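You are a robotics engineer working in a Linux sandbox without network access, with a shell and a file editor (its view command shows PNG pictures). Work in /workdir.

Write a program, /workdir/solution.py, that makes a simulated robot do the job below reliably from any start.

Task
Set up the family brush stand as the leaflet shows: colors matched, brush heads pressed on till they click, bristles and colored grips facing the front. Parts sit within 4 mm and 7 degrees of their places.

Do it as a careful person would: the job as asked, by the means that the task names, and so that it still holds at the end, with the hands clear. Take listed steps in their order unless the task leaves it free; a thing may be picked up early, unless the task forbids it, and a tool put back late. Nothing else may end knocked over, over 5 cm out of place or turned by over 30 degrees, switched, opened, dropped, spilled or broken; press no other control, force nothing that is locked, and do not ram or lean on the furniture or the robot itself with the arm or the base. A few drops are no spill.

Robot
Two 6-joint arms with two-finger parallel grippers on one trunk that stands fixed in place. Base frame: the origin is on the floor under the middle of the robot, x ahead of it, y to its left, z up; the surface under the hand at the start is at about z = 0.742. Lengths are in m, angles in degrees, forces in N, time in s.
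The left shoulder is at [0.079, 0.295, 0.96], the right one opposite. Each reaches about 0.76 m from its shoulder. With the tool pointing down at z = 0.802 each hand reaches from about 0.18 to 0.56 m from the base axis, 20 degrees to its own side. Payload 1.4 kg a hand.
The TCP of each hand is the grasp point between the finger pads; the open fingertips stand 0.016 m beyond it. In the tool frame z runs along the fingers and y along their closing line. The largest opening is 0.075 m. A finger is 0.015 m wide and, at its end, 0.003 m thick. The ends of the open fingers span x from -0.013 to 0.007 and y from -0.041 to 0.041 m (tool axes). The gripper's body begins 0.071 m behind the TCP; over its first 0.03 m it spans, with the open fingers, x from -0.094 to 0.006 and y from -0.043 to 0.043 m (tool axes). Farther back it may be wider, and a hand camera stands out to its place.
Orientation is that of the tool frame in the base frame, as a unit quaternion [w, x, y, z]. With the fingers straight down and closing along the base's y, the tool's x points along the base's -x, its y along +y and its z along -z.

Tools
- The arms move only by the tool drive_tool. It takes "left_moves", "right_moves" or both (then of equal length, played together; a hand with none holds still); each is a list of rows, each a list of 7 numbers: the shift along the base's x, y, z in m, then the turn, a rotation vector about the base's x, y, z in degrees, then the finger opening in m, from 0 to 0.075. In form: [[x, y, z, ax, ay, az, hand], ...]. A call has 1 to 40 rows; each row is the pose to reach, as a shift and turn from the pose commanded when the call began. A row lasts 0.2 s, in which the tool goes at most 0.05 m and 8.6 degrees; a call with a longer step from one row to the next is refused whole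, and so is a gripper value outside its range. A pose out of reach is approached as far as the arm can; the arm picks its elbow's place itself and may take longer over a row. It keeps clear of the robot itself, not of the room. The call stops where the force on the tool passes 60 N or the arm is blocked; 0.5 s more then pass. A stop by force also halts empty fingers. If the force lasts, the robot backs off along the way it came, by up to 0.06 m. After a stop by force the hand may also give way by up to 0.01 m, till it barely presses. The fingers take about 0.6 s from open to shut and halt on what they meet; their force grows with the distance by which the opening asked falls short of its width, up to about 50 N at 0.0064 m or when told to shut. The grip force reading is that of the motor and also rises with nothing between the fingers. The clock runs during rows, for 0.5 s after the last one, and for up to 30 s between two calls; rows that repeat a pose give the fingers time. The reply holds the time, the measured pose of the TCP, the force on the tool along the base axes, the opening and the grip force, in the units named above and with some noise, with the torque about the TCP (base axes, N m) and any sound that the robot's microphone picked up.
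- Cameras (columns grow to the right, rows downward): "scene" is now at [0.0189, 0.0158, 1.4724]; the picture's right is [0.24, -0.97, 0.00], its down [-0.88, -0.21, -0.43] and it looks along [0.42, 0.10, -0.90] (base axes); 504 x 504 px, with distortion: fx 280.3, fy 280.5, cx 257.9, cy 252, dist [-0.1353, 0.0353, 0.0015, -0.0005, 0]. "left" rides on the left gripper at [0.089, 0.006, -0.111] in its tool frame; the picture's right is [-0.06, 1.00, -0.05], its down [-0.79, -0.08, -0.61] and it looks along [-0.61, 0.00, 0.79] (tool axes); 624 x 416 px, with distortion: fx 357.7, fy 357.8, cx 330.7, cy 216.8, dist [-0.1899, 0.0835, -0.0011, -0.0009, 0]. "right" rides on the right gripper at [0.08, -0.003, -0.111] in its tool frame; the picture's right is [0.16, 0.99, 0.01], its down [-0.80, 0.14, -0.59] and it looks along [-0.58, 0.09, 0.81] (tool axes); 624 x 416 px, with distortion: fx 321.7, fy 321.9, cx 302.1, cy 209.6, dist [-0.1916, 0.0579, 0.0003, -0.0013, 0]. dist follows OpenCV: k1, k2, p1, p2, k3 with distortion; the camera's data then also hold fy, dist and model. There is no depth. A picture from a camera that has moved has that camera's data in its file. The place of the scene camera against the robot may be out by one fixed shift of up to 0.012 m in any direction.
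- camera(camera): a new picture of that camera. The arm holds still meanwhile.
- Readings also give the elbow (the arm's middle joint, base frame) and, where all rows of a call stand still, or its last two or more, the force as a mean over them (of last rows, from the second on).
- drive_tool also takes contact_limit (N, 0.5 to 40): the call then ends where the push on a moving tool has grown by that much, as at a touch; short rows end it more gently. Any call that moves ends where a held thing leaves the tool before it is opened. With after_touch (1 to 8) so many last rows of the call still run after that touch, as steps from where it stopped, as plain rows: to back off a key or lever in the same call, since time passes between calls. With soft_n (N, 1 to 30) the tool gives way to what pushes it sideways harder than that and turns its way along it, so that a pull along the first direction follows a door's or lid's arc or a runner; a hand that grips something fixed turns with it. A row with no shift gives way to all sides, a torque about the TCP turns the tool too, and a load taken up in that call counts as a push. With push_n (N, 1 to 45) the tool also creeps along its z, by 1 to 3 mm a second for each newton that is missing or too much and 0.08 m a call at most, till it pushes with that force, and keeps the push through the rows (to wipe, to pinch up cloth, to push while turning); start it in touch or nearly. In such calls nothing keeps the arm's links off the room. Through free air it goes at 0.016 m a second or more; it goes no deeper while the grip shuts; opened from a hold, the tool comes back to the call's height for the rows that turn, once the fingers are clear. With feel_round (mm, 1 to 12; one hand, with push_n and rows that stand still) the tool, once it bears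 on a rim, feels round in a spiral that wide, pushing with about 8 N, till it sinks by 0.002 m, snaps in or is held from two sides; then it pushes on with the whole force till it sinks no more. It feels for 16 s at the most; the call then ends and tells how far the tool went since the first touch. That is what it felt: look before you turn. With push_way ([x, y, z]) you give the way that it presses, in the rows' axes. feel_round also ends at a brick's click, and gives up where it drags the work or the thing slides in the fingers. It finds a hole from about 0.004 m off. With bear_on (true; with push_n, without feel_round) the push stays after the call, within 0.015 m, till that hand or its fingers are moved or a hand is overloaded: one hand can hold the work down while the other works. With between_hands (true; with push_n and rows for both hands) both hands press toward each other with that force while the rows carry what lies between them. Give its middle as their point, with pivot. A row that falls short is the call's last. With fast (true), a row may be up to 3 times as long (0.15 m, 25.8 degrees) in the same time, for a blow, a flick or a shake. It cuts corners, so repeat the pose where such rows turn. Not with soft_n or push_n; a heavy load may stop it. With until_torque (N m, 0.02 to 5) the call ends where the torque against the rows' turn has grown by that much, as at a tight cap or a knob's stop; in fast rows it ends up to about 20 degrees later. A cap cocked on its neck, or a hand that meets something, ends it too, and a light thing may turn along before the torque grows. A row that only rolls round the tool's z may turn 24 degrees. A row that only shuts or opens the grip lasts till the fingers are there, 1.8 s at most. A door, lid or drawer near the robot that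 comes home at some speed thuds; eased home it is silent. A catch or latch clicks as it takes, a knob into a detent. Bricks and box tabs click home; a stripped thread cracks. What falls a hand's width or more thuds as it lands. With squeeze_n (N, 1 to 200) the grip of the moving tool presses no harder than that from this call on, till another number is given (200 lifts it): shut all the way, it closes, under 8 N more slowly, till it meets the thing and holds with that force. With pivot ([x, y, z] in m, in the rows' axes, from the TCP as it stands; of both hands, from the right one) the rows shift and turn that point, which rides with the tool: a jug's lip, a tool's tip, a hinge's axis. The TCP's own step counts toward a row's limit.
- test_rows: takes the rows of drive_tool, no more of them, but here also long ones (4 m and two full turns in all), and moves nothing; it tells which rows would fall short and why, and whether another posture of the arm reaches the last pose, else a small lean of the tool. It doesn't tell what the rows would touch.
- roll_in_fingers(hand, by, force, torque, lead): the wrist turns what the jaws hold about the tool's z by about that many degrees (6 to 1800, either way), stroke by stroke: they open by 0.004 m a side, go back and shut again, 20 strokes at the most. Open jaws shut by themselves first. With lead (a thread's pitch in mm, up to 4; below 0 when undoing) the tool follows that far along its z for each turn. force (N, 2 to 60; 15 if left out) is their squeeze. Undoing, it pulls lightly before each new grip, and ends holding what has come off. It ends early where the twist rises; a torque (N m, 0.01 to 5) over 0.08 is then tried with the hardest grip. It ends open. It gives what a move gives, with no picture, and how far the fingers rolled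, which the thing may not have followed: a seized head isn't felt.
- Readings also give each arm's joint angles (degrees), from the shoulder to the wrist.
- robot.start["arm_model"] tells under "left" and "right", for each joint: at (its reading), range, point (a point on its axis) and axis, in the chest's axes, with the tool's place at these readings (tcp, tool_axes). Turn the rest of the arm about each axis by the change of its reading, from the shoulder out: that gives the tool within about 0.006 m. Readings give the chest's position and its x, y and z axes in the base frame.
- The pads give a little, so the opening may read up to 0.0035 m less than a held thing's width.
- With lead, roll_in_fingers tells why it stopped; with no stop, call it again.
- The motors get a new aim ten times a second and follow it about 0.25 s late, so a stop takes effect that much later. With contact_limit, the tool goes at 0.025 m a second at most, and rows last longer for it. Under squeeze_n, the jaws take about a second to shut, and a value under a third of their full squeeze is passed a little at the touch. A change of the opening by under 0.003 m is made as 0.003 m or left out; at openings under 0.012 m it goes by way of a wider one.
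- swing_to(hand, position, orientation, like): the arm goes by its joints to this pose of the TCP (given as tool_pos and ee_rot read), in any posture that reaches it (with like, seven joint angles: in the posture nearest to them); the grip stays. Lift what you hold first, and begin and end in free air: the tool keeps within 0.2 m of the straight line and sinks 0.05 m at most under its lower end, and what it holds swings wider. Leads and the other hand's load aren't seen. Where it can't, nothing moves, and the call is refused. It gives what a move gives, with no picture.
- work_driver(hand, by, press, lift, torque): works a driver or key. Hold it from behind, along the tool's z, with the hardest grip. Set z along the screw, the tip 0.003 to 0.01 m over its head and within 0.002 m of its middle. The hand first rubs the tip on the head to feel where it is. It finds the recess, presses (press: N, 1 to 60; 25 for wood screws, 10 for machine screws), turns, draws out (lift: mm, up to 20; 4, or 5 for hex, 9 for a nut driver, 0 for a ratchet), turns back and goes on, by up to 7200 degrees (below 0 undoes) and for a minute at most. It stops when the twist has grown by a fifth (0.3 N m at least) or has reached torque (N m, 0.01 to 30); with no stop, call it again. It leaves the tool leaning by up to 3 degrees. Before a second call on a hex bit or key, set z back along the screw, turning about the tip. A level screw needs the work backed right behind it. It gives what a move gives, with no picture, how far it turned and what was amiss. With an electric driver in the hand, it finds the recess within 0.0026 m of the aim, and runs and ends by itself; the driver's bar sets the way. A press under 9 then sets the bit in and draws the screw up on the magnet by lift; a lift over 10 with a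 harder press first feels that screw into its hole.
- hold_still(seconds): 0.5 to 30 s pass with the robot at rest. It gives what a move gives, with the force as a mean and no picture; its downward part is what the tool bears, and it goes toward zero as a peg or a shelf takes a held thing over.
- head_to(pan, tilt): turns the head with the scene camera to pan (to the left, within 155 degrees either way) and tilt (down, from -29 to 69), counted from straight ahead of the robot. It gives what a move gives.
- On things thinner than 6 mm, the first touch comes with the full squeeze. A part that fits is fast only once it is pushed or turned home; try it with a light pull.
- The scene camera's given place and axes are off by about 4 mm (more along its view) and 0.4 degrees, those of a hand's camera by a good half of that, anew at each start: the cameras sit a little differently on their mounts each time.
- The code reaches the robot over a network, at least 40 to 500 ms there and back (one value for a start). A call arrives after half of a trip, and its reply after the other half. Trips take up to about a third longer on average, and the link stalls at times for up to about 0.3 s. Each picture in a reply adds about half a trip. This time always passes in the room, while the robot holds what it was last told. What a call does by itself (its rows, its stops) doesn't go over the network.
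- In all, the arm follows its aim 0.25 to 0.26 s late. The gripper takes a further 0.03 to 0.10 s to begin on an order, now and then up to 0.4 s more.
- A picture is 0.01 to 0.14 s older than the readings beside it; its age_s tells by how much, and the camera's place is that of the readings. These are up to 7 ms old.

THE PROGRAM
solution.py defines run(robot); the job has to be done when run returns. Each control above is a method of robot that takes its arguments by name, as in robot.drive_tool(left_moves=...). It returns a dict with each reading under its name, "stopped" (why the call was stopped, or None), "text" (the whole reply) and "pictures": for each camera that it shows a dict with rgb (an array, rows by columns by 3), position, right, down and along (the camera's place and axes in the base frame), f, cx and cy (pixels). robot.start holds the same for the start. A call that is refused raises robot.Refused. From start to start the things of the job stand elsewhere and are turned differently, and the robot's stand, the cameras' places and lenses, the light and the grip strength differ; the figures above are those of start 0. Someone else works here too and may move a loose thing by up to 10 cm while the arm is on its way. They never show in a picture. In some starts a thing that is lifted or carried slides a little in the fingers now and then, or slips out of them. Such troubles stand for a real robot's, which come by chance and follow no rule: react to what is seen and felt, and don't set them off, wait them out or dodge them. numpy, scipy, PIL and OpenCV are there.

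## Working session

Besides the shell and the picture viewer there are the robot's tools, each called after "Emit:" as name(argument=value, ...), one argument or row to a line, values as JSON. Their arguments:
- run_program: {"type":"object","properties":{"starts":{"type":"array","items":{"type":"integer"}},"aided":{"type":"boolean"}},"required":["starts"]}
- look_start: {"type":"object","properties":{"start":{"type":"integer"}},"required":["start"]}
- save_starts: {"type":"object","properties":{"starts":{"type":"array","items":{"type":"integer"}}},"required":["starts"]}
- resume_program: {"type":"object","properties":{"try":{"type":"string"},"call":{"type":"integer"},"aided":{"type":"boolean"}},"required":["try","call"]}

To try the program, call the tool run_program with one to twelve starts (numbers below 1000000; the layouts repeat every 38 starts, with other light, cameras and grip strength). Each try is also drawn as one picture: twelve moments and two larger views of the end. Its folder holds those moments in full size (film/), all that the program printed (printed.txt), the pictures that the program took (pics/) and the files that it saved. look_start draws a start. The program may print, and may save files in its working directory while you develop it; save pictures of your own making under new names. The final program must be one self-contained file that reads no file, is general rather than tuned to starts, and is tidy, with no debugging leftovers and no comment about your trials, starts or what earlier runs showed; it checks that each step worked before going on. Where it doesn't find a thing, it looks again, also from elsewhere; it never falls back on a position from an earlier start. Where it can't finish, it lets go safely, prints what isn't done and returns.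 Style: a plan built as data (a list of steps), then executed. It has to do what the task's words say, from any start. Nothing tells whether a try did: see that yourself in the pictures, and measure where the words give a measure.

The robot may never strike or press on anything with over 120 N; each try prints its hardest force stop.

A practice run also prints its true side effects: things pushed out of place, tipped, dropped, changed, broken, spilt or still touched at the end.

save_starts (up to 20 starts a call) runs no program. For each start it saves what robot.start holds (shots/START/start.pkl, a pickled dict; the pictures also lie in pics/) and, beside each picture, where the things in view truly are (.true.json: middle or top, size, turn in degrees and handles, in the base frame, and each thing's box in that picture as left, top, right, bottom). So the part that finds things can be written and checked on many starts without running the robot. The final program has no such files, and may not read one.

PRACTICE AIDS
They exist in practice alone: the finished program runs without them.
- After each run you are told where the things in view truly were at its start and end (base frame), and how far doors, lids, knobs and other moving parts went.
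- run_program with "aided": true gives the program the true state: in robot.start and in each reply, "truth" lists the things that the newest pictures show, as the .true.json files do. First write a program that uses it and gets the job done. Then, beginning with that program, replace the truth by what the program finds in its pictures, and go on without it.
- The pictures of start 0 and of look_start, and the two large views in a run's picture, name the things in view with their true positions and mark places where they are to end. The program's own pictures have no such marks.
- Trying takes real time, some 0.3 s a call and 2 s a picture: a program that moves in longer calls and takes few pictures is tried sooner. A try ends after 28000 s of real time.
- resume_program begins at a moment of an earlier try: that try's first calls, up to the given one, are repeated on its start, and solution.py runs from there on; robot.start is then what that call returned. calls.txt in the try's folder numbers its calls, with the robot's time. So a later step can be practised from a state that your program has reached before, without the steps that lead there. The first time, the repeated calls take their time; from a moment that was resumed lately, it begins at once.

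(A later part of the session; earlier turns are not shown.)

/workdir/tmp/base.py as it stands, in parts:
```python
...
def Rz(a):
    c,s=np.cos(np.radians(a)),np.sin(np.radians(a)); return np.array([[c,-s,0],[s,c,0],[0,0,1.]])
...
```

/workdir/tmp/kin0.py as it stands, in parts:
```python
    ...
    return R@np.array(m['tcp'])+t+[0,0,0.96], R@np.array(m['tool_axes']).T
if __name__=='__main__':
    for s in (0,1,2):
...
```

```bash
cd /workdir; cut -c1-170 runs/005_start0/printed.txt | head -75; cat > tmp/mont.py <<'E'
import cv2, numpy as np, glob, sys
def mont(fs,out,cols=2,flip=True,scale=1):
    ims=[]
    for f in fs:
        im=cv2.imread(f)
        if flip and 'scene' not in f: im=im[::-1,::-1].copy()
        if im.shape[:2]!=(416,624):
            im=cv2.resize(im,(416,416)); im=np.hstack([im,np.zeros((416,208,3),np.uint8)])
        im=cv2.resize(im,None,fx=scale,fy=scale,interpolation=cv2.INTER_CUBIC if scale>1 else cv2.INTER_AREA)
        cv2.putText(im,f.split('/')[-1][:-4],(5,18),0,0.6,(0,255,255),2); ims.append(im)
    while len(ims)%cols: ims.append(ims[0]*0)
    cv2.imwrite(out,np.vstack([np.hstack(ims[r:r+cols]) for r in range(0,len(ims),cols)]))
if __name__=='__main__':
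    d=sys.argv[1]; a,b=int(sys.argv[2]),int(sys.argv[3])
    fs=[f for f in sorted(glob.glob(d+'/pics/*.png')) if not f.split('/')[-1].startswith('000')]
    print(len(fs))
    mont(fs[a:b],'tmp/a.png',int(sys.argv[4]) if len(sys.argv)>4 else 2,scale=float(sys.argv[5]) if len(sys.argv)>5 else 1)
E
python3 tmp/mont.py runs/005_start0 0 8; cp tmp/a.png tmp/b.png; python3 tmp/mont.py runs/005_start0 8 14; cp tmp/a.png tmp/c.png;  python3 tmp/mont.py runs/005_start0 14 22
```

```text
1 left cmd [0.36 0.15 0.98] err [-7.4  2.5  0.8] rerr [-0.2  1.2  1.4] qerr [-0.26 -0.81  0.85  0.96 -0.56  1.21] F [-2.4, 0.0, -1.9] gap 0.0751 0.0 stop None 
UNREACHABLE [0.4527 0.104  0.9534] -10.75102486241147
UNREACHABLE [0.4888 0.0999 0.9355] -99
2 left cmd [0.4938 0.1716 0.8407] err [-1.  -0.6  2.1] rerr [ 0.3 -0.6  0.1] qerr [ 0.23 -1.13  1.57 -0.93  0.45  0.36] F [-2.8, 1.0, -1.0] gap 0.0751 0.2 stop None 
UNREACHABLE [0.4932 0.0392 0.8407] -99
4 left cmd [0.4797 0.174  0.8386] err [-12.4   4.4  -5.1] rerr [0.8 4.7 0.2] qerr [-0.34  1.61 -2.02  5.14 -0.67  0.02] F [0.8, -0.4, 0.1] gap 0.0751 0.0 stop None 
6 left cmd [0.4798 0.0441 0.8386] err [ 2.4 -2.1  6.2] rerr [-1.2 -1.1 -0.8] qerr [-0.13 -1.18  0.9  -1.34 -0.75 -0.68] F [-2.0, 1.0, -0.8] gap 0.0751 0.1 stop None 
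8 left cmd [0.4167 0.127  0.9258] err [ 6.9 -3.4 -2.9] rerr [ 0.2 -0.8  0.7] qerr [ 0.29  1.22 -0.88 -0.96  0.87  0.7 ] F [1.1, -1.4, 1.2] gap 0.0751 0.2 stop None 
10 left cmd [0.4  0.15 1.  ] err [ 5.3 -3.3 -9. ] rerr [ 0.3 -0.6  0.5] qerr [ 0.4   0.82  1.1  -2.35  0.81  0.72] F [0.1, 0.7, 0.1] gap 0.0751 0.2 stop None 
11 left cmd [0.38 0.33 1.  ] err [ 0.3  0.  -2.5] rerr [0.8 1.4 0.7] qerr [ 0.55  1.21 -0.89  0.94  1.3   0.9 ] F [1.5, 0.9, 0.7] gap 0.0751 0.0 stop None 
12 left cmd [0.417 0.373 0.95 ] err [-8.9 -1.1  3.6] rerr [0.  2.  1.2] qerr [ 0.24 -0.53 -0.87  3.21  1.11  1.04] F [0.4, -0.4, 0.3] gap 0.0751 0.0 stop None 
14 left cmd [0.417 0.373 0.94 ] err [-8.7 -1.5 -9.9] rerr [-0.   4.5  0.1] qerr [ 0.46  1.25 -1.4   4.56  1.2  -0.46] F [1.4, 0.7, 0.6] gap 0.0751 0.1 stop None 
16 left cmd [0.397 0.373 0.95 ] err [-1.4  1.1 -2. ] rerr [0.8 0.3 1.7] qerr [ 0.42 -0.91  1.24 -1.45  1.85  1.66] F [-1.9, -1.8, -0.7] gap 0.0751 0.1 stop None 
18 left cmd [0.397 0.373 0.95 ] err [ 0.3 -3.7 -4.1] rerr [-0.6  2.2 -3.2] qerr [-0.4   0.78 -0.69  0.96 -2.81 -2.61] F [1.6, -0.1, 0.4] gap 0.0751 0.1 stop None 
20 left cmd [0.377 0.373 0.95 ] err [6.1 4.  0.6] rerr [ 2.3 -2.6  1.5] qerr [ 0.37 -1.3   1.49 -3.16  1.99  1.47] F [-2.0, -1.4, -0.5] gap 0.0751 0.1 stop None 
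22 left cmd [0.3  0.4  0.96] err [ 8.   3.3 -1.5] rerr [ 1.2 -0.6 -0.3] qerr [ 0.56  0.93 -0.9  -1.08  0.89  0.21] F [1.5, 1.2, 0.6] gap 0.0751 0.0 stop None 
24 left cmd [0.33 0.48 0.86] err [-10.2  -6.3   2.1] rerr [-0.4  1.8  0.1] qerr [ 0.2  -1.02  1.34  1.4   0.67  0.35] F [-0.7, -0.5, -1.1] gap 0.0751 0.1 stop None 
26 left cmd [0.3  0.48 0.98] err [ 2.7  2.  -7.9] rerr [0.  0.6 1.1] qerr [ 0.15  1.18  0.47 -1.21  0.59  1.19] F [-0.6, -0.8, -0.5] gap 0.0751 0.0 stop None 
27 right cmd [ 0.38 -0.25  0.95] err [-3.  -4.   8.1] rerr [-0.4 -0.4  1. ] qerr [-0.34 -1.25 -0.34  1.24  0.16 -1.42] F [0.0, 1.0, 0.3] gap 0.0751 0.0 stop None 
28 right cmd [ 0.466 -0.174  0.883] err [-8.3 -2.1  2.2] rerr [0.6 1.1 0.9] qerr [-0.25 -1.26  1.56  0.53 -1.03 -0.99] F [-1.8, -0.4, -0.1] gap 0.0751 0.1 stop None 
30 right cmd [ 0.476 -0.174  0.853] err [-15.1  -4.2 -11.3] rerr [-0.9  5.3  0.1] qerr [-0.25  1.66 -1.32  5.02 -0.81  0.02] F [1.6, -0.2, -0.3] gap 0.0751 0.0 stop None 
32 right cmd [ 0.496 -0.174  0.848] err [ -8.9  -1.3 -13.9] rerr [-0.4  4.  -0.1] qerr [-0.11  1.58 -0.99  3.33 -0.65  0.54] F [2.5, 0.8, 0.2] gap 0.0751 0.0 stop None 
34 right cmd [ 0.476 -0.174  0.853] err [4.  0.2 4.6] rerr [-0.2 -2.2 -2.7] qerr [ 0.27 -1.6   1.76 -2.97  1.43  2.79] F [-3.1, 0.2, -0.2] gap 0.0751 0.1 stop None 
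36 right cmd [ 0.476 -0.174  0.853] err [-3.3 -0.   4.1] rerr [1.2 0.3 2.5] qerr [-0.36 -1.47  1.44 -1.02 -1.44 -2.94] F [-2.6, -2.4, -1.1] gap 0.0751 0.0 stop None 
38 right cmd [ 0.42 -0.19  0.85] err [7.7 3.  6. ] rerr [-0.3 -2.1 -1.6] qerr [ 0.28 -0.51 -0.91 -0.5   0.89  1.89] F [1.4, 0.2, -0.1] gap 0.0751 0.1 stop None 
40 right cmd [ 0.41 -0.2   0.79] err [-3.9  0.1  9.7] rerr [-1.   0.6 -0.2] qerr [ 0.45 -1.05 -0.52  2.42  0.77  0.7 ] F [-0.9, -0.3, -0.3] gap 0.0751 0.1 stop None 
42 right cmd [ 0.35  -0.185  0.8  ] err [-3.  -4.5 -2.7] rerr [-1.2  1.6  1. ] qerr [-0.13  1.22 -0.82  1.53  0.57 -1.14] F [1.4, 1.2, -0.1] gap 0.0751 0.0 stop None 
44 right cmd [ 0.38 -0.25  0.93] err [8.5 1.4 0.7] rerr [-0.2 -1.3 -1.2] qerr [ 0.27  0.74 -0.74 -1.24  0.85  1.25] F [1.2, -0.3, 1.4] gap 0.0751 0.2 stop None 
small steps
45 right cmd [ 0.382 -0.25   0.93 ] err [ 4.6  0.1 -0.1] rerr [-0.2 -0.7 -0.4] qerr [ 0.1   0.39 -0.29 -0.79  0.49  0.33] F [0.5, 1.1, 0.0] gap 0.0751 0.1 stop None 
46 right cmd [ 0.384 -0.25   0.93 ] err [ 2.6  0.1 -0.3] rerr [-0.2 -0.7 -0.4] qerr [ 0.15 -0.02  0.21 -0.87  0.51  0.38] F [-0.4, 0.9, 0.1] gap 0.0751 0.0 stop None 
47 right cmd [ 0.386 -0.25   0.93 ] err [ 0.5  0.1 -0.4] rerr [-0.2 -0.7 -0.4] qerr [ 0.21 -0.46  0.71 -0.93  0.53  0.44] F [-0.7, 0.3, -0.9] gap 0.0751 0.1 stop None 
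48 right cmd [ 0.388 -0.25   0.93 ] err [-2.2  0.1 -0.9] rerr [-0.3 -0.6 -0.3] qerr [ 0.29 -0.91  1.3  -0.95  0.52  0.4 ] F [-2.1, -0.1, -1.4] gap 0.0751 0.1 stop None 
49 right cmd [ 0.386 -0.25   0.93 ] err [-0.5  0.  -0.9] rerr [-0.3 -0.5 -0.4] qerr [ 0.21 -0.44  0.76 -0.76  0.51  0.45] F [-0.2, 0.5, -0.9] gap 0.0751 0.0 stop None 
50 right cmd [ 0.384 -0.25   0.93 ] err [ 1.5  0.  -0.8] rerr [-0.3 -0.5 -0.4] qerr [ 0.16 -0.02  0.28 -0.7   0.49  0.4 ] F [0.5, 0.6, -0.5] gap 0.0751 0.0 stop None 
51 right cmd [ 0.382 -0.25   0.93 ] err [ 3.4  0.1 -0.6] rerr [-0.3 -0.5 -0.4] qerr [ 0.12  0.38 -0.19 -0.62  0.48  0.36] F [1.8, 1.0, 0.1] gap 0.0751 0.0 stop None 
52 right cmd [ 0.38 -0.25  0.93] err [ 5.1  0.  -0.5] rerr [-0.3 -0.5 -0.4] qerr [ 0.06  0.73 -0.59 -0.57  0.46  0.3 ] F [2.5, 1.4, 0.2] gap 0.0751 0.1 stop None 
53 right cmd [ 0.378 -0.25   0.93 ] err [ 5.8  0.  -1.4] rerr [-0.3 -0.3 -0.4] qerr [ 0.03  1.11 -0.83 -0.49  0.43  0.28] F [1.7, 0.7, -0.2] gap 0.0751 0.1 stop None 
54 right cmd [ 0.376 -0.25   0.93 ] err [ 5.5 -0.3 -1.4] rerr [-0.3 -0.3 -0.4] qerr [-0.02  1.04 -0.74 -0.51  0.42  0.23] F [2.4, 1.1, 0.2] gap 0.0751 0.1 stop None 
55 right cmd [ 0.374 -0.25   0.93 ] err [ 5.2 -0.4 -1.8] rerr [-0.3 -0.  -0.3] qerr [-0.04  1.19 -0.84 -0.33  0.38  0.11] F [2.0, -0.1, 0.0] gap 0.0751 0.1 stop None 
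56 right cmd [ 0.372 -0.25   0.93 ] err [ 5.5 -0.7 -0.9] rerr [-0.3 -0.3 -0.3] qerr [-0.09  1.01 -0.81 -0.41  0.37  0.05] F [2.7, -0.3, -0.6] gap 0.0751 0.1 stop None 
57 right cmd [ 0.374 -0.25   0.93 ] err [ 3.5 -1.  -1.1] rerr [-0.3 -0.3 -0.3] qerr [-0.09  0.58 -0.32 -0.47  0.38  0.06] F [1.0, 0.8, -0.2] gap 0.0751 0.0 stop None 
58 right cmd [ 0.376 -0.25   0.93 ] err [ 1.6 -1.1 -1.3] rerr [-0.3 -0.3 -0.3] qerr [-0.05  0.18  0.14 -0.53  0.39  0.09] F [0.5, 1.1, 0.7] gap 0.0751 0.0 stop None 
59 right cmd [ 0.378 -0.25   0.93 ] err [-0.4 -1.  -1.4] rerr [-0.3 -0.3 -0.3] qerr [ 0.03 -0.23  0.61 -0.58  0.41  0.17] F [-1.2, -0.5, -0.4] gap 0.0751 0.0 stop None 
60 right cmd [ 0.38 -0.25  0.93] err [-2.6 -1.  -1.4] rerr [-0.3 -0.1 -0.3] qerr [ 0.09 -0.6   0.98 -0.47  0.43  0.22] F [-1.6, -0.1, -0.6] gap 0.0751 0.1 stop None 
61 right cmd [ 0.38  -0.248  0.93 ] err [-2.6 -2.3 -1.6] rerr [-0.3 -0.1 -0.3] qerr [-0.15 -0.63  1.06 -0.52  0.35 -0.  ] F [-1.4, -0.2, -1.7] gap 0.0751 0.0 stop None 
62 right cmd [ 0.38  -0.246  0.93 ] err [-2.8 -3.5 -1.5] rerr [-0.3 -0.1 -0. ] qerr [-0.35 -0.72  1.13 -0.5   0.24 -0.42] F [-1.8, -0.3, -0.7] gap 0.0751 0.0 stop None 
63 right cmd [ 0.38  -0.244  0.93 ] err [-2.9 -3.5 -1.8] rerr [-0.4 -0.2  0.3] qerr [-0.33 -0.73  1.21 -0.56  0.19 -0.73] F [-1.3, -0.2, -0.5] gap 0.0751 0.0 stop None 
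64 right cmd [ 0.38  -0.242  0.93 ] err [-3.4 -3.6 -1.6] rerr [-0.3 -0.1  0.3] qerr [-0.39 -0.86  1.3  -0.53  0.05 -0.77] F [-2.0, -0.1, -0.5] gap 0.0751 0.0 stop None 
65 right cmd [ 0.38  -0.244  0.93 ] err [-3.3 -1.9 -1.6] rerr [-0.3 -0.1  0.1] qerr [-0.1  -0.77  1.21 -0.53  0.19 -0.27] F [-1.5, 0.1, -0.5] gap 0.0751 0.0 stop None 
66 right cmd [ 0.38  -0.246  0.93 ] err [-3.3 -1.1 -1.8] rerr [-0.2 -0.1 -0. ] qerr [ 0.04 -0.74  1.22 -0.58  0.26 -0.02] F [-2.0, 0.4, 0.0] gap 0.0751 0.0 stop None 
67 right cmd [ 0.38  -0.248  0.93 ] err [-3.1  0.3 -1.4] rerr [-0.2 -0.1 -0.1] qerr [ 0.29 -0.67  1.05 -0.48  0.36  0.32] F [-1.4, -0.7, -0.2] gap 0.0751 0.1 stop None 
68 right cmd [ 0.38 -0.25  0.93] err [-2.8  0.5 -1.4] rerr [-0.3 -0.1 -0.3] qerr [ 0.37 -0.59  0.97 -0.47  0.52  0.49] F [-1.0, 0.5, -0.7] gap 0.0751 0.0 stop None 
69 right cmd [ 0.38  -0.252  0.93 ] err [-2.5 -0.4 -1.4] rerr [-0.4 -0.2 -0.4] qerr [ 0.25 -0.56  0.93 -0.47  0.61  0.47] F [-1.2, 0.2, -0.6] gap 0.0751 0.1 stop None 
70 right cmd [ 0.38  -0.254  0.93 ] err [-2.1 -0.6 -1.5] rerr [-0.4 -0.2 -0.4] qerr [ 0.2  -0.48  0.87 -0.49  0.6   0.42] F [-1.1, -0.1, -1.0] gap 0.0751 0.1 stop None 
71 right cmd [ 0.38  -0.256  0.93 ] err [-1.8 -0.2 -1.4] rerr [-0.4 -0.2 -0.3] qerr [ 0.27 -0.41  0.77 -0.46  0.6   0.37] F [-0.6, -0.1, -0.8] gap 0.0751 0.0 stop None 
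72 right cmd [ 0.38  -0.258  0.93 ] err [-1.4  0.  -1.3] rerr [-0.4 -0.2 -0.3] qerr [ 0.29 -0.32  0.66 -0.44  0.61  0.4 ] F [-1.7, 0.6, -1.1] gap 0.0751 0.1 stop None 
73 right cmd [ 0.38  -0.256  0.93 ] err [-1.6 -1.2 -1.5] rerr [-0.3 -0.1 -0.3] qerr [ 0.01 -0.39  0.78 -0.49  0.4   0.15] F [-1.0, -0.1, 0.1] gap 0.0751 0.0 stop None 
74 right cmd [ 0.38  -0.254  0.93 ] err [-1.6 -2.2 -1.6] rerr [-0.3 -0.1 -0.2] qerr [-0.17 -0.42  0.83 -0.51  0.32 -0.13] F [-2.1, -0.4, -0.6] gap 0.0751 0.0 stop None 
75 right cmd [ 0.38  -0.252  0.93 ] err [-1.7 -3.4 -1.5] rerr [-0.3 -0.1 -0. ] qerr [-0.38 -0.48  0.87 -0.49  0.23 -0.44] F [-2.0, -0.4, -0.4] gap 0.0751 0.1 stop None 
76 right cmd [ 0.38 -0.25  0.93] err [-2.  -3.1 -1.5] rerr [-0.4 -0.2  0.3] qerr [-0.29 -0.53  0.93 -0.48  0.2  -0.7 ] F [-1.4, 0.3, -1.0] gap 0.0751 0.1 stop None 
77 right cmd [ 0.38  -0.25   0.932] err [-2.  -3.1 -3.4] rerr [-0.4 -0.2  0.3] qerr [-0.29 -0.45  1.28 -0.92  0.2  -0.7 ] F [-1.3, 0.3, -0.5] gap 0.0751 0.2 stop None 
78 right cmd [ 0.38  -0.25   0.934] err [-1.9 -3.1 -4.1] rerr [-0.3 -0.1  0.2] qerr [-0.37 -0.41  1.4  -1.08  0.08 -0.63] F [-2.0, -0.9, -1.0] gap 0.0751 0.0 stop None 
79 right cmd [ 0.38  -0.25   0.936] err [-2.  -3.  -4.4] rerr [-0.3 -0.   0.2] qerr [-0.35 -0.32  1.36 -1.02  0.08 -0.61] F [-0.8, -0.9, -0.2] gap 0.0751 0.1 stop None 
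80 right cmd [ 0.38  -0.25   0.938] err [-2.5 -2.9 -5.2] rerr [-0.3  0.1  0.2] qerr [-0.32 -0.3   1.5  -1.07  0.08 -0.59] F [-1.0, -0.3, 0.7] gap 0.0751 0.0 stop None 
81 right cmd [ 0.38  -0.25   0.936] err [-2.8 -3.  -3.2] rerr [-0.3  0.1  0.2] qerr [-0.33 -0.45  1.19 -0.61  0.08 -0.6 ] F [-0.9, -0.5, -0.9] gap 0.0751 0.1 stop None 
82 right cmd [ 0.38  -0.25   0.934] err [-2.8 -3.  -1.3] rerr [-0.3  0.1  0.2] qerr [-0.33 -0.52  0.83 -0.18  0.08 -0.6 ] F [-1.0, 0.2, -0.7] gap 0.0751 0.0 stop None 
83 right cmd [ 0.38  -0.25   0.932] err [-2.8 -3.   0.6] rerr [-0.3  0.1  0.2] qerr [-0.33 -0.61  0.48  0.26  0.08 -0.6 ] F [-0.7, -0.3, -0.1] gap 0.0751 0.0 stop None 
84 right cmd [ 0.38 -0.25  0.93] err [-2.8 -3.   2.6] rerr [-0.3  0.1  0.2] qerr [-0.33 -0.7   0.11  0.71  0.08 -0.6 ] F [-0.4, 0.2, 0.7] gap 0.0751 0.0 stop None 
85 right cmd [ 0.38  -0.25   0.928] err [-1.1 -2.8  4.7] rerr [-0.3 -0.3  0.2] qerr [-0.33 -0.72 -0.29  0.81  0.1  -0.6 ] F [-0.1, -1.1, 0.8] gap 0.0751 0.1 stop None 
86 right cmd [ 0.38  -0.25   0.926] err [ 1.  -2.3  6.9] rerr [-0.2 -0.7  0.2] qerr [-0.28 -0.77 -0.67  0.76  0.14 -0.57] F [0.3, -0.2, 0.9] gap 0.0751 0.0 stop None 
87 right cmd [ 0.38  -0.25   0.924] err [ 0.9 -2.2  7.6] rerr [-0.2 -0.8  0.2] qerr [-0.25 -0.93 -0.64  0.78  0.16 -0.54] F [0.7, 0.0, 0.8] gap 0.0751 0.1 stop None 
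88 right cmd [ 0.38  -0.25   0.922] err [ 2.1 -2.3  9. ] rerr [-0.2 -1.1  0.2] qerr [-0.3  -0.97 -0.89  0.82  0.15 -0.6 ] F [0.2, -0.3, 1.2] gap 0.0751 0.1 stop None 
89 right cmd [ 0.38  -0.25   0.924] err [ 1.4 -2.   6.3] rerr [-0.2 -1.   0.2] qerr [-0.23 -0.87 -0.38  0.33  0.17 -0.53] F [-0.1, 0.4, -0.2] gap 0.0751 0.1 stop None 
90 right cmd [ 0.38  -0.25   0.926] err [ 1.4 -2.2  4.3] rerr [-0.2 -1.   0.2] qerr [-0.26 -0.78 -0.01 -0.13  0.16 -0.56] F [-0.8, -0.2, 0.4] gap 0.0751 0.0 stop None 
19
19
19
```

View /workdir/tmp/b.png

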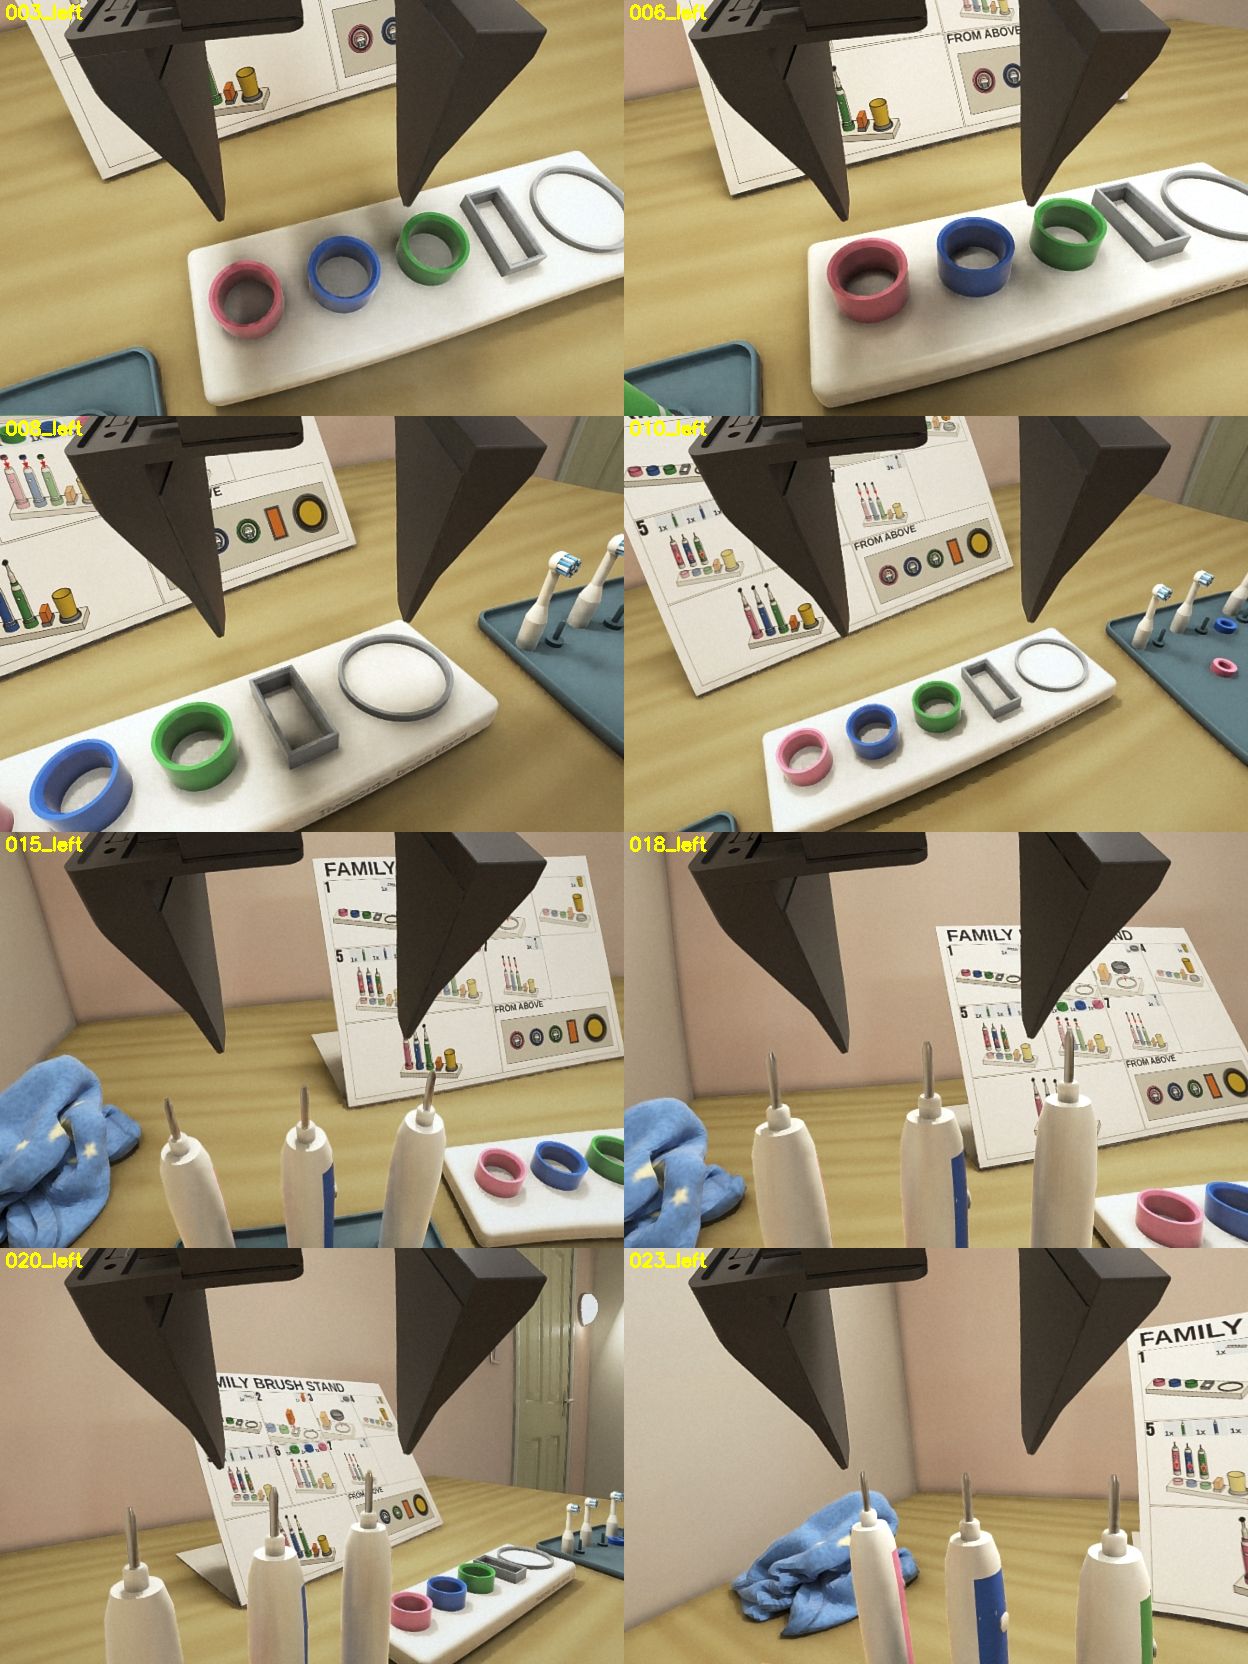

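View /workdir/tmp/c.png

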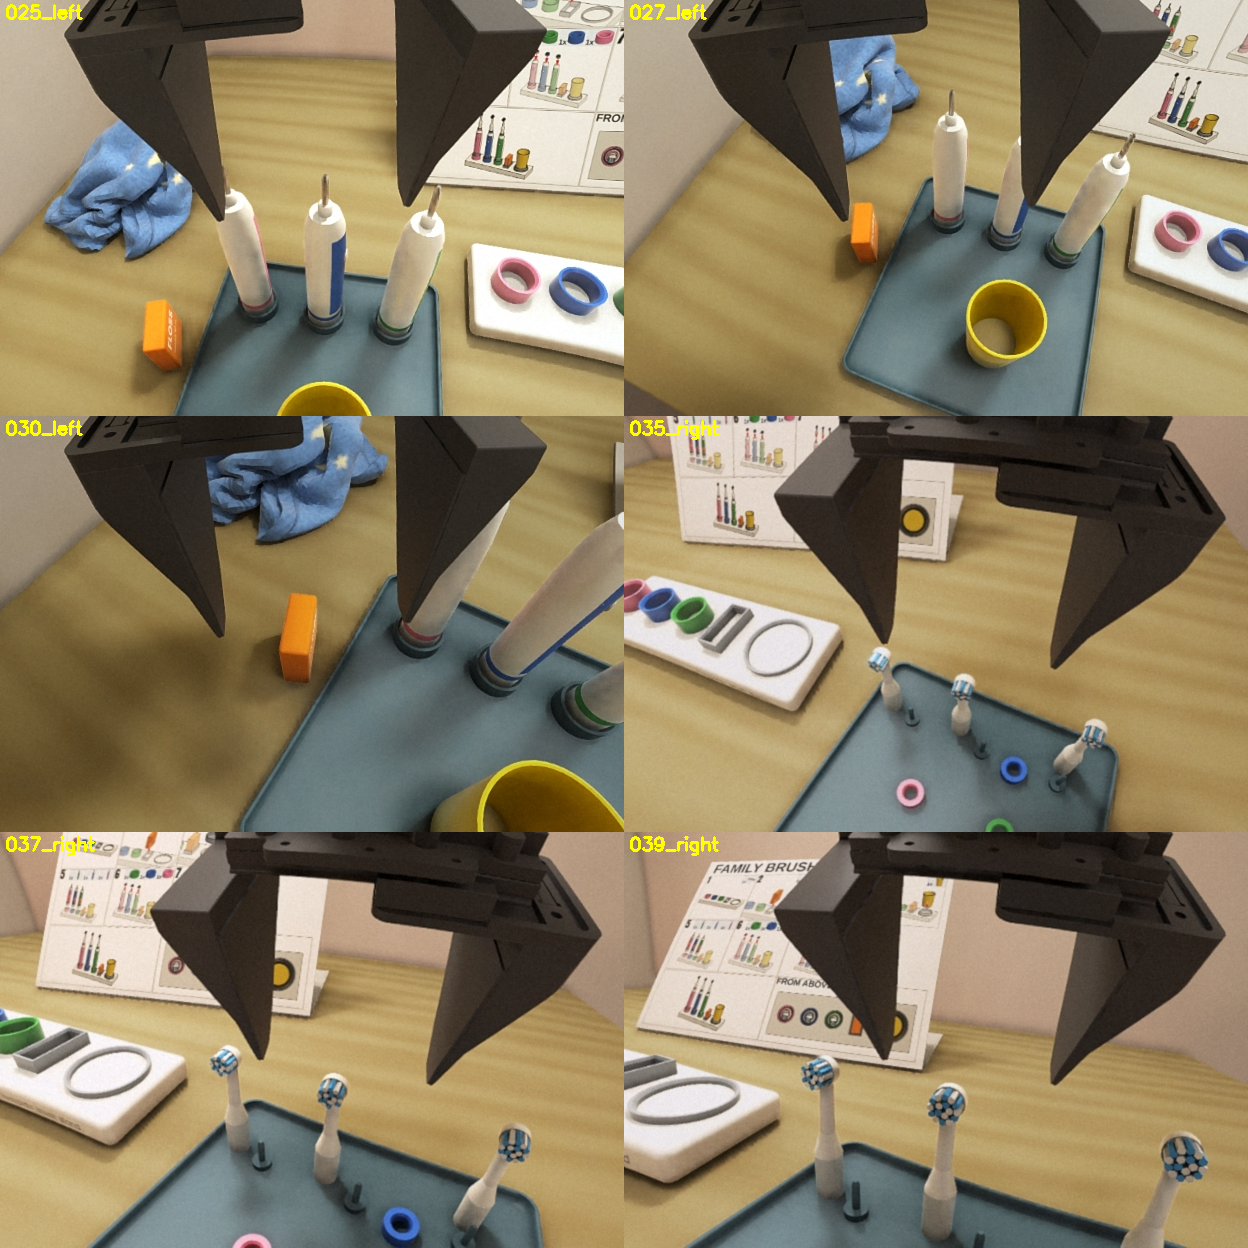

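View /workdir/tmp/a.png

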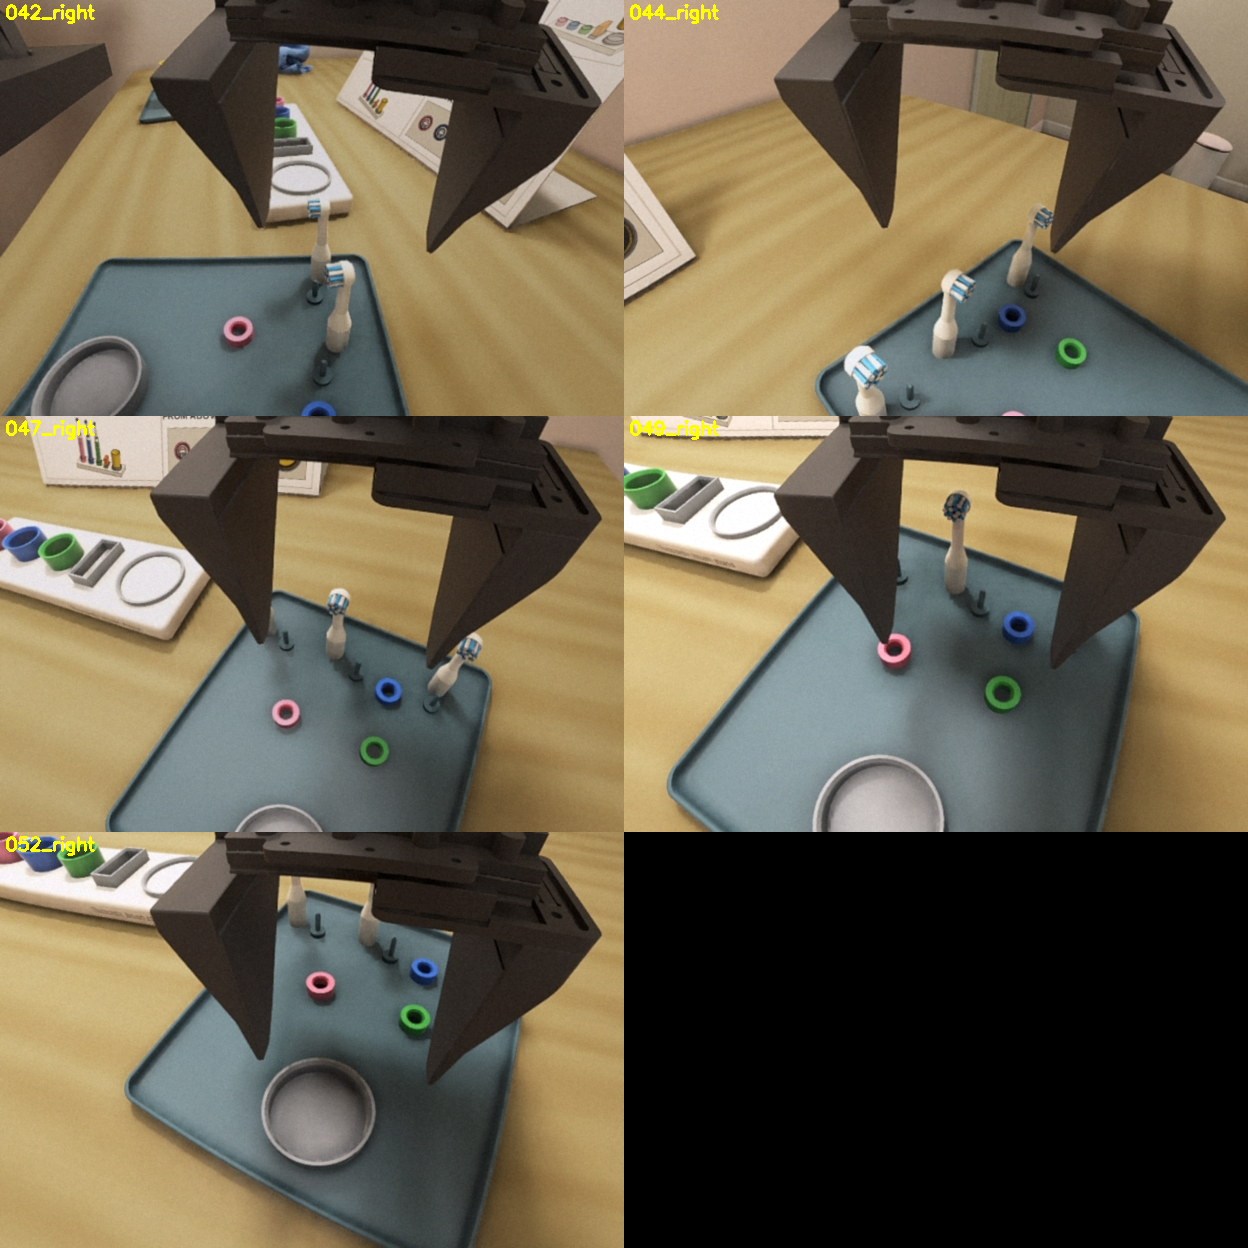

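```bash
cd /workdir; cat > tmp/crop.py <<'E'
import cv2, numpy as np, sys
def crop(f,x0,y0,w,h,s,flip=True):
    im=cv2.imread(f)
    if flip: im=im[::-1,::-1]
    return cv2.resize(im[y0:y0+h,x0:x0+w],None,fx=s,fy=s,interpolation=cv2.INTER_CUBIC)
E
python3 -c "
import sys; sys.path.insert(0,'tmp')
from crop import *
d='runs/005_start0/pics/'
a=crop(d+'018_left.png',270,190,220,160,6)
b=crop(d+'006_left.png',290,170,220,130,6)
cv2.imwrite('tmp/a.png',np.vstack([a,b]))
a=crop(d+'042_right.png',200,240,200,130,6)
b=crop(d+'039_right.png',160,210,200,206,6)
cv2.imwrite('tmp/b.png',np.vstack([a,b]))
"
```

```text
(no output)
```

View /workdir/tmp/a.png

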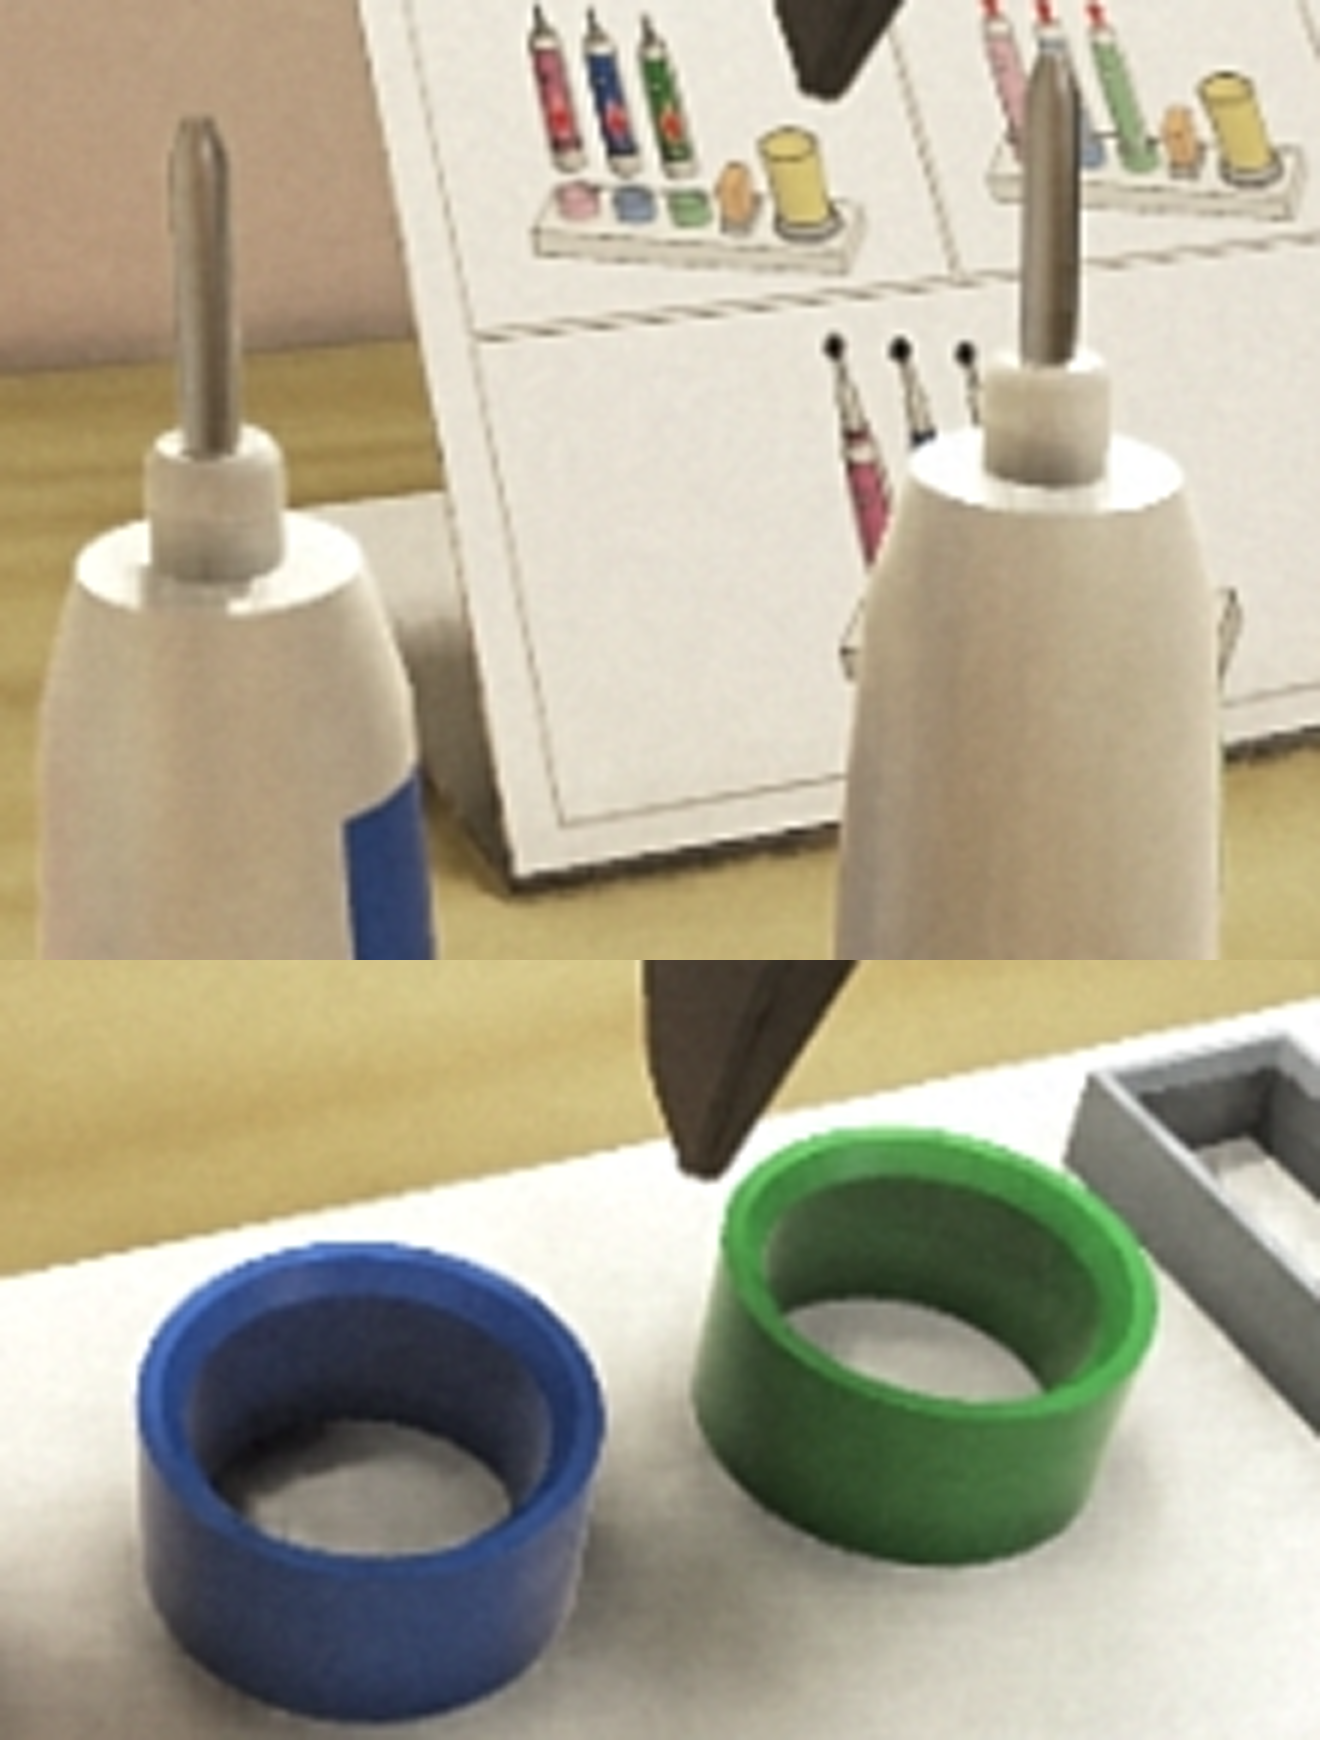

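View /workdir/tmp/b.png

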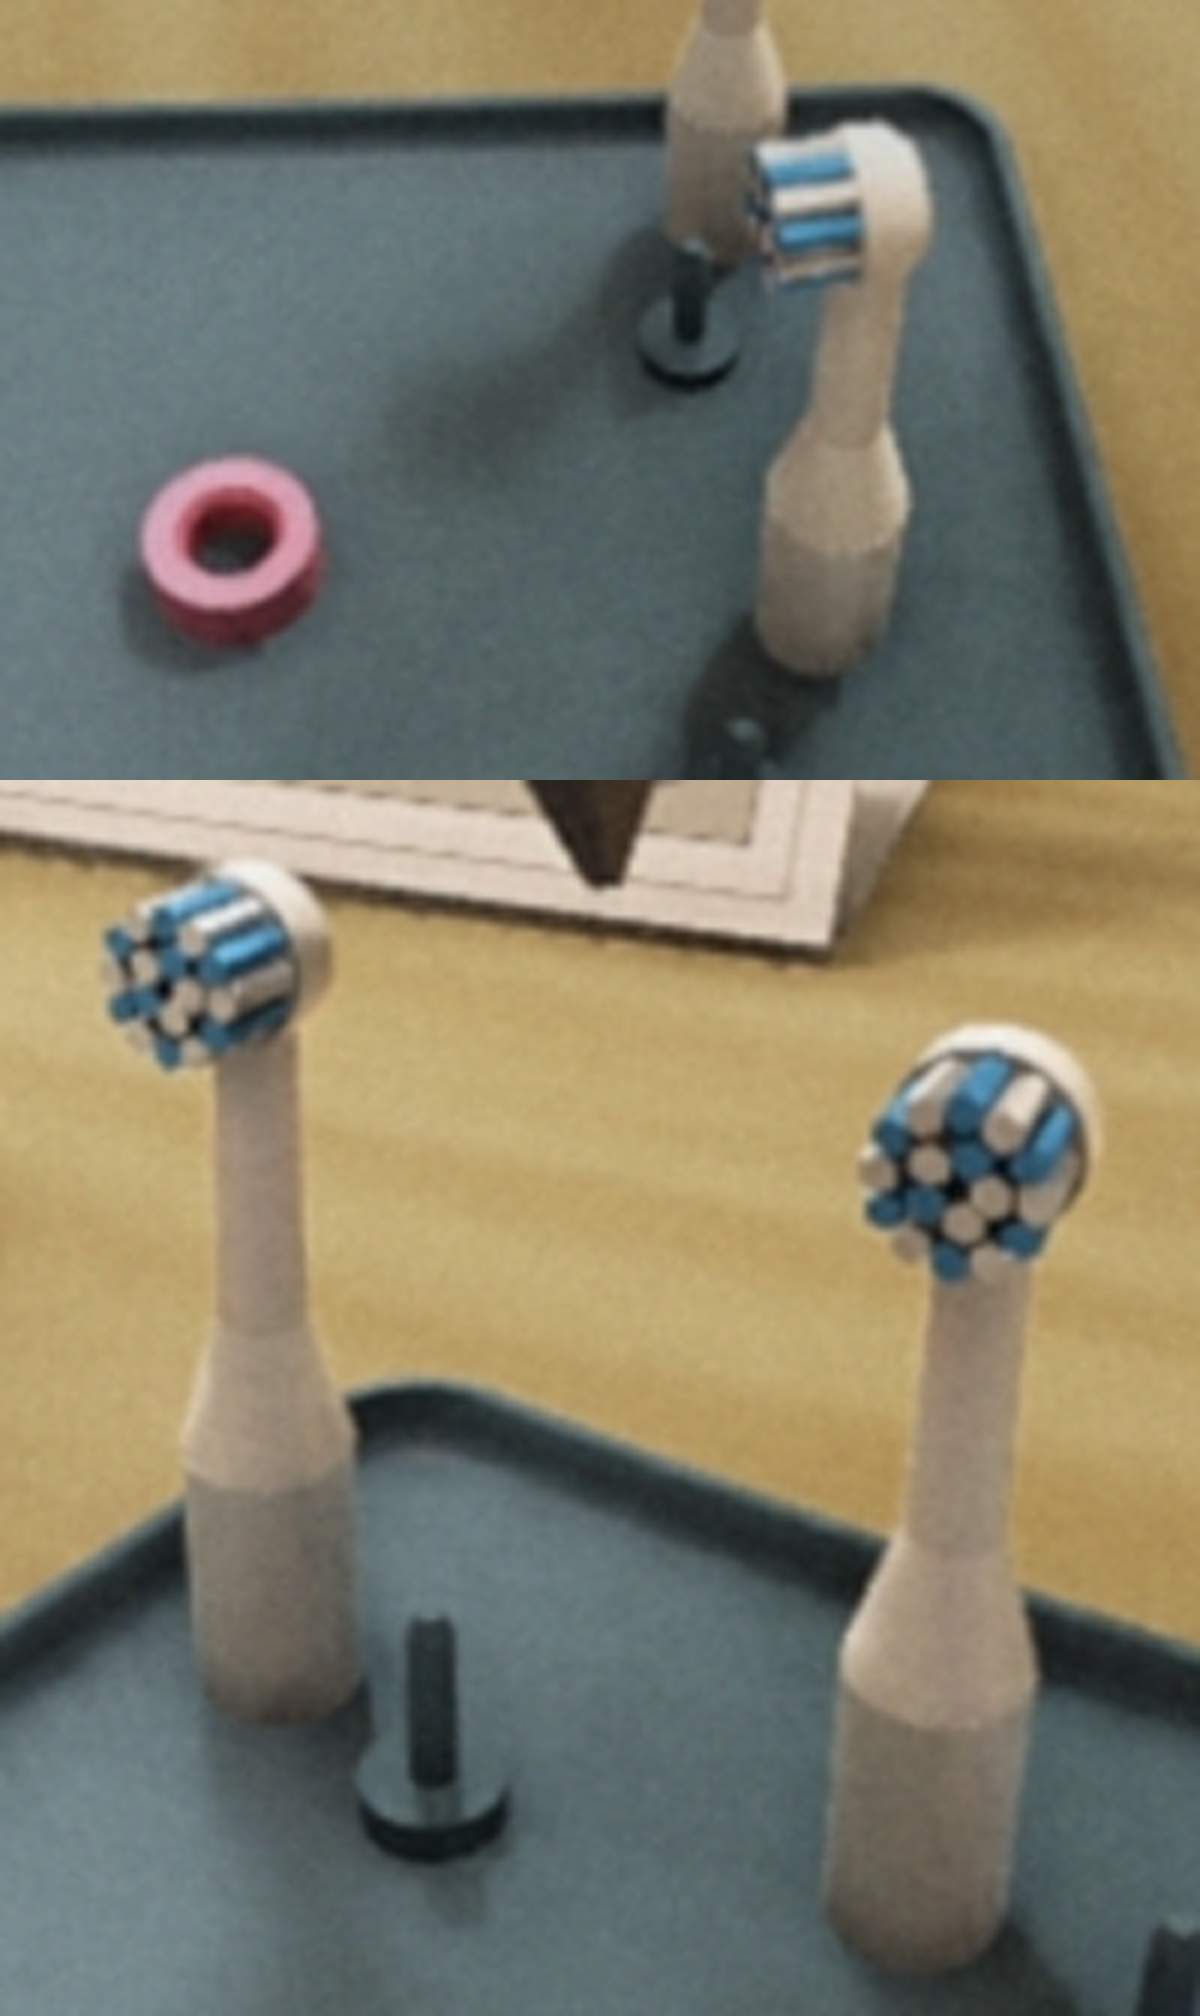

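```bash
cd /workdir; cat > tmp/vis0.py <<'E'
import sys; sys.path.insert(0,'/workdir/tmp')
from base import *
class Cam:
    def __init__(s,c):
        s.rgb=c['rgb']; R=np.array([c['right'],c['down'],c['along']]).T; u,_,vt=np.linalg.svd(R); s.R0=u@vt; s.p0=np.array(c['position'],float)
        s.R=s.R0.copy(); s.p=s.p0.copy(); s.f=np.array([c['f'],c['fy']]); s.c=np.array([c['cx'],c['cy']]); s.d=np.array(c['dist'])
        s.img=cv2.GaussianBlur(s.rgb.astype(np.float32),(0,0),0.6)
    def proj(s,P,R=None,p=None):
        R=s.R if R is None else R; p=s.p if p is None else p
        X=(np.asarray(P)-p)@R; x=X[...,0]/X[...,2]; y=X[...,1]/X[...,2]; r=x*x+y*y; k1,k2,p1,p2,k3=s.d
        g=1+r*(k1+r*(k2+r*k3))
        return np.stack([x*g+2*p1*x*y+p2*(r+2*x*x),y*g+p1*(r+2*y*y)+2*p2*x*y],-1)*s.f+s.c
    def ray(s,uv):
        K=np.array([[s.f[0],0,s.c[0]],[0,s.f[1],s.c[1]],[0,0,1]])
        n=cv2.undistortPointsIter(np.asarray(uv,float).reshape(-1,1,2),K,s.d,None,None,(3,30,1e-9)).reshape(-1,2)
        v=np.c_[n,np.ones(len(n))]@s.R.T; return v/np.linalg.norm(v,axis=1)[:,None]
    def hit(s,uv,z):
        v=s.ray(uv); return s.p+v*((z-s.p[2])/v[:,2])[:,None]
def load(run):
    L=pickle.load(open(f'/workdir/runs/{run}/log.pkl','rb')); out=[]
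    for o in L:
        for k,c in o.get('pictures',{}).items():
            cam=Cam(c); cam.side=k; cam.read=o.get('read'); cam.truth=o.get('truth'); out.append(cam)
    return out
def draw(cam,uvs,S=2,col=(255,0,0),im=None):
    if im is None: im=cv2.resize(cam.rgb[...,::-1],None,fx=S,fy=S,interpolation=cv2.INTER_CUBIC)
    for u in np.asarray(uvs).reshape(-1,2):
        if np.isfinite(u).all() and abs(u).max()<5000: cv2.circle(im,(int(round(((u[0]+.5)*S-.5)*8)),int(round(((u[1]+.5)*S-.5)*8))),8,col,-1,cv2.LINE_AA,3)
    return im
E
cat > tmp/t2.py <<'E'
from vis0 import *
C=load('005_start0'); ims=[]
for i in (0,1,3,8,11,16):
    c=C[i]; P=[]
    for t in c.truth:
        if 'size' not in t or 'leaflet' in t['name']: continue
        h=np.array(t['size'])/2
        for a in range(3):
            for s1 in(-1,1):
                for s2 in(-1,1):
                    for k in np.linspace(-1,1,25):
                        P.append(Rz(t['yaw'])@(np.roll([k,s1,s2],a)*h)+t['centre'])
    P=np.array(P); P=P[((P-c.p)@c.R[:,2])>0.6*np.linalg.norm(P-c.p,axis=1)]
    ims.append(draw(c,c.proj(P),1)[::-1,::-1])
cv2.imwrite('a.png',np.vstack([np.hstack(ims[r:r+2]) for r in (0,2,4)]))
E
cd tmp; python3 t2.py
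```

```text
(no output)
```

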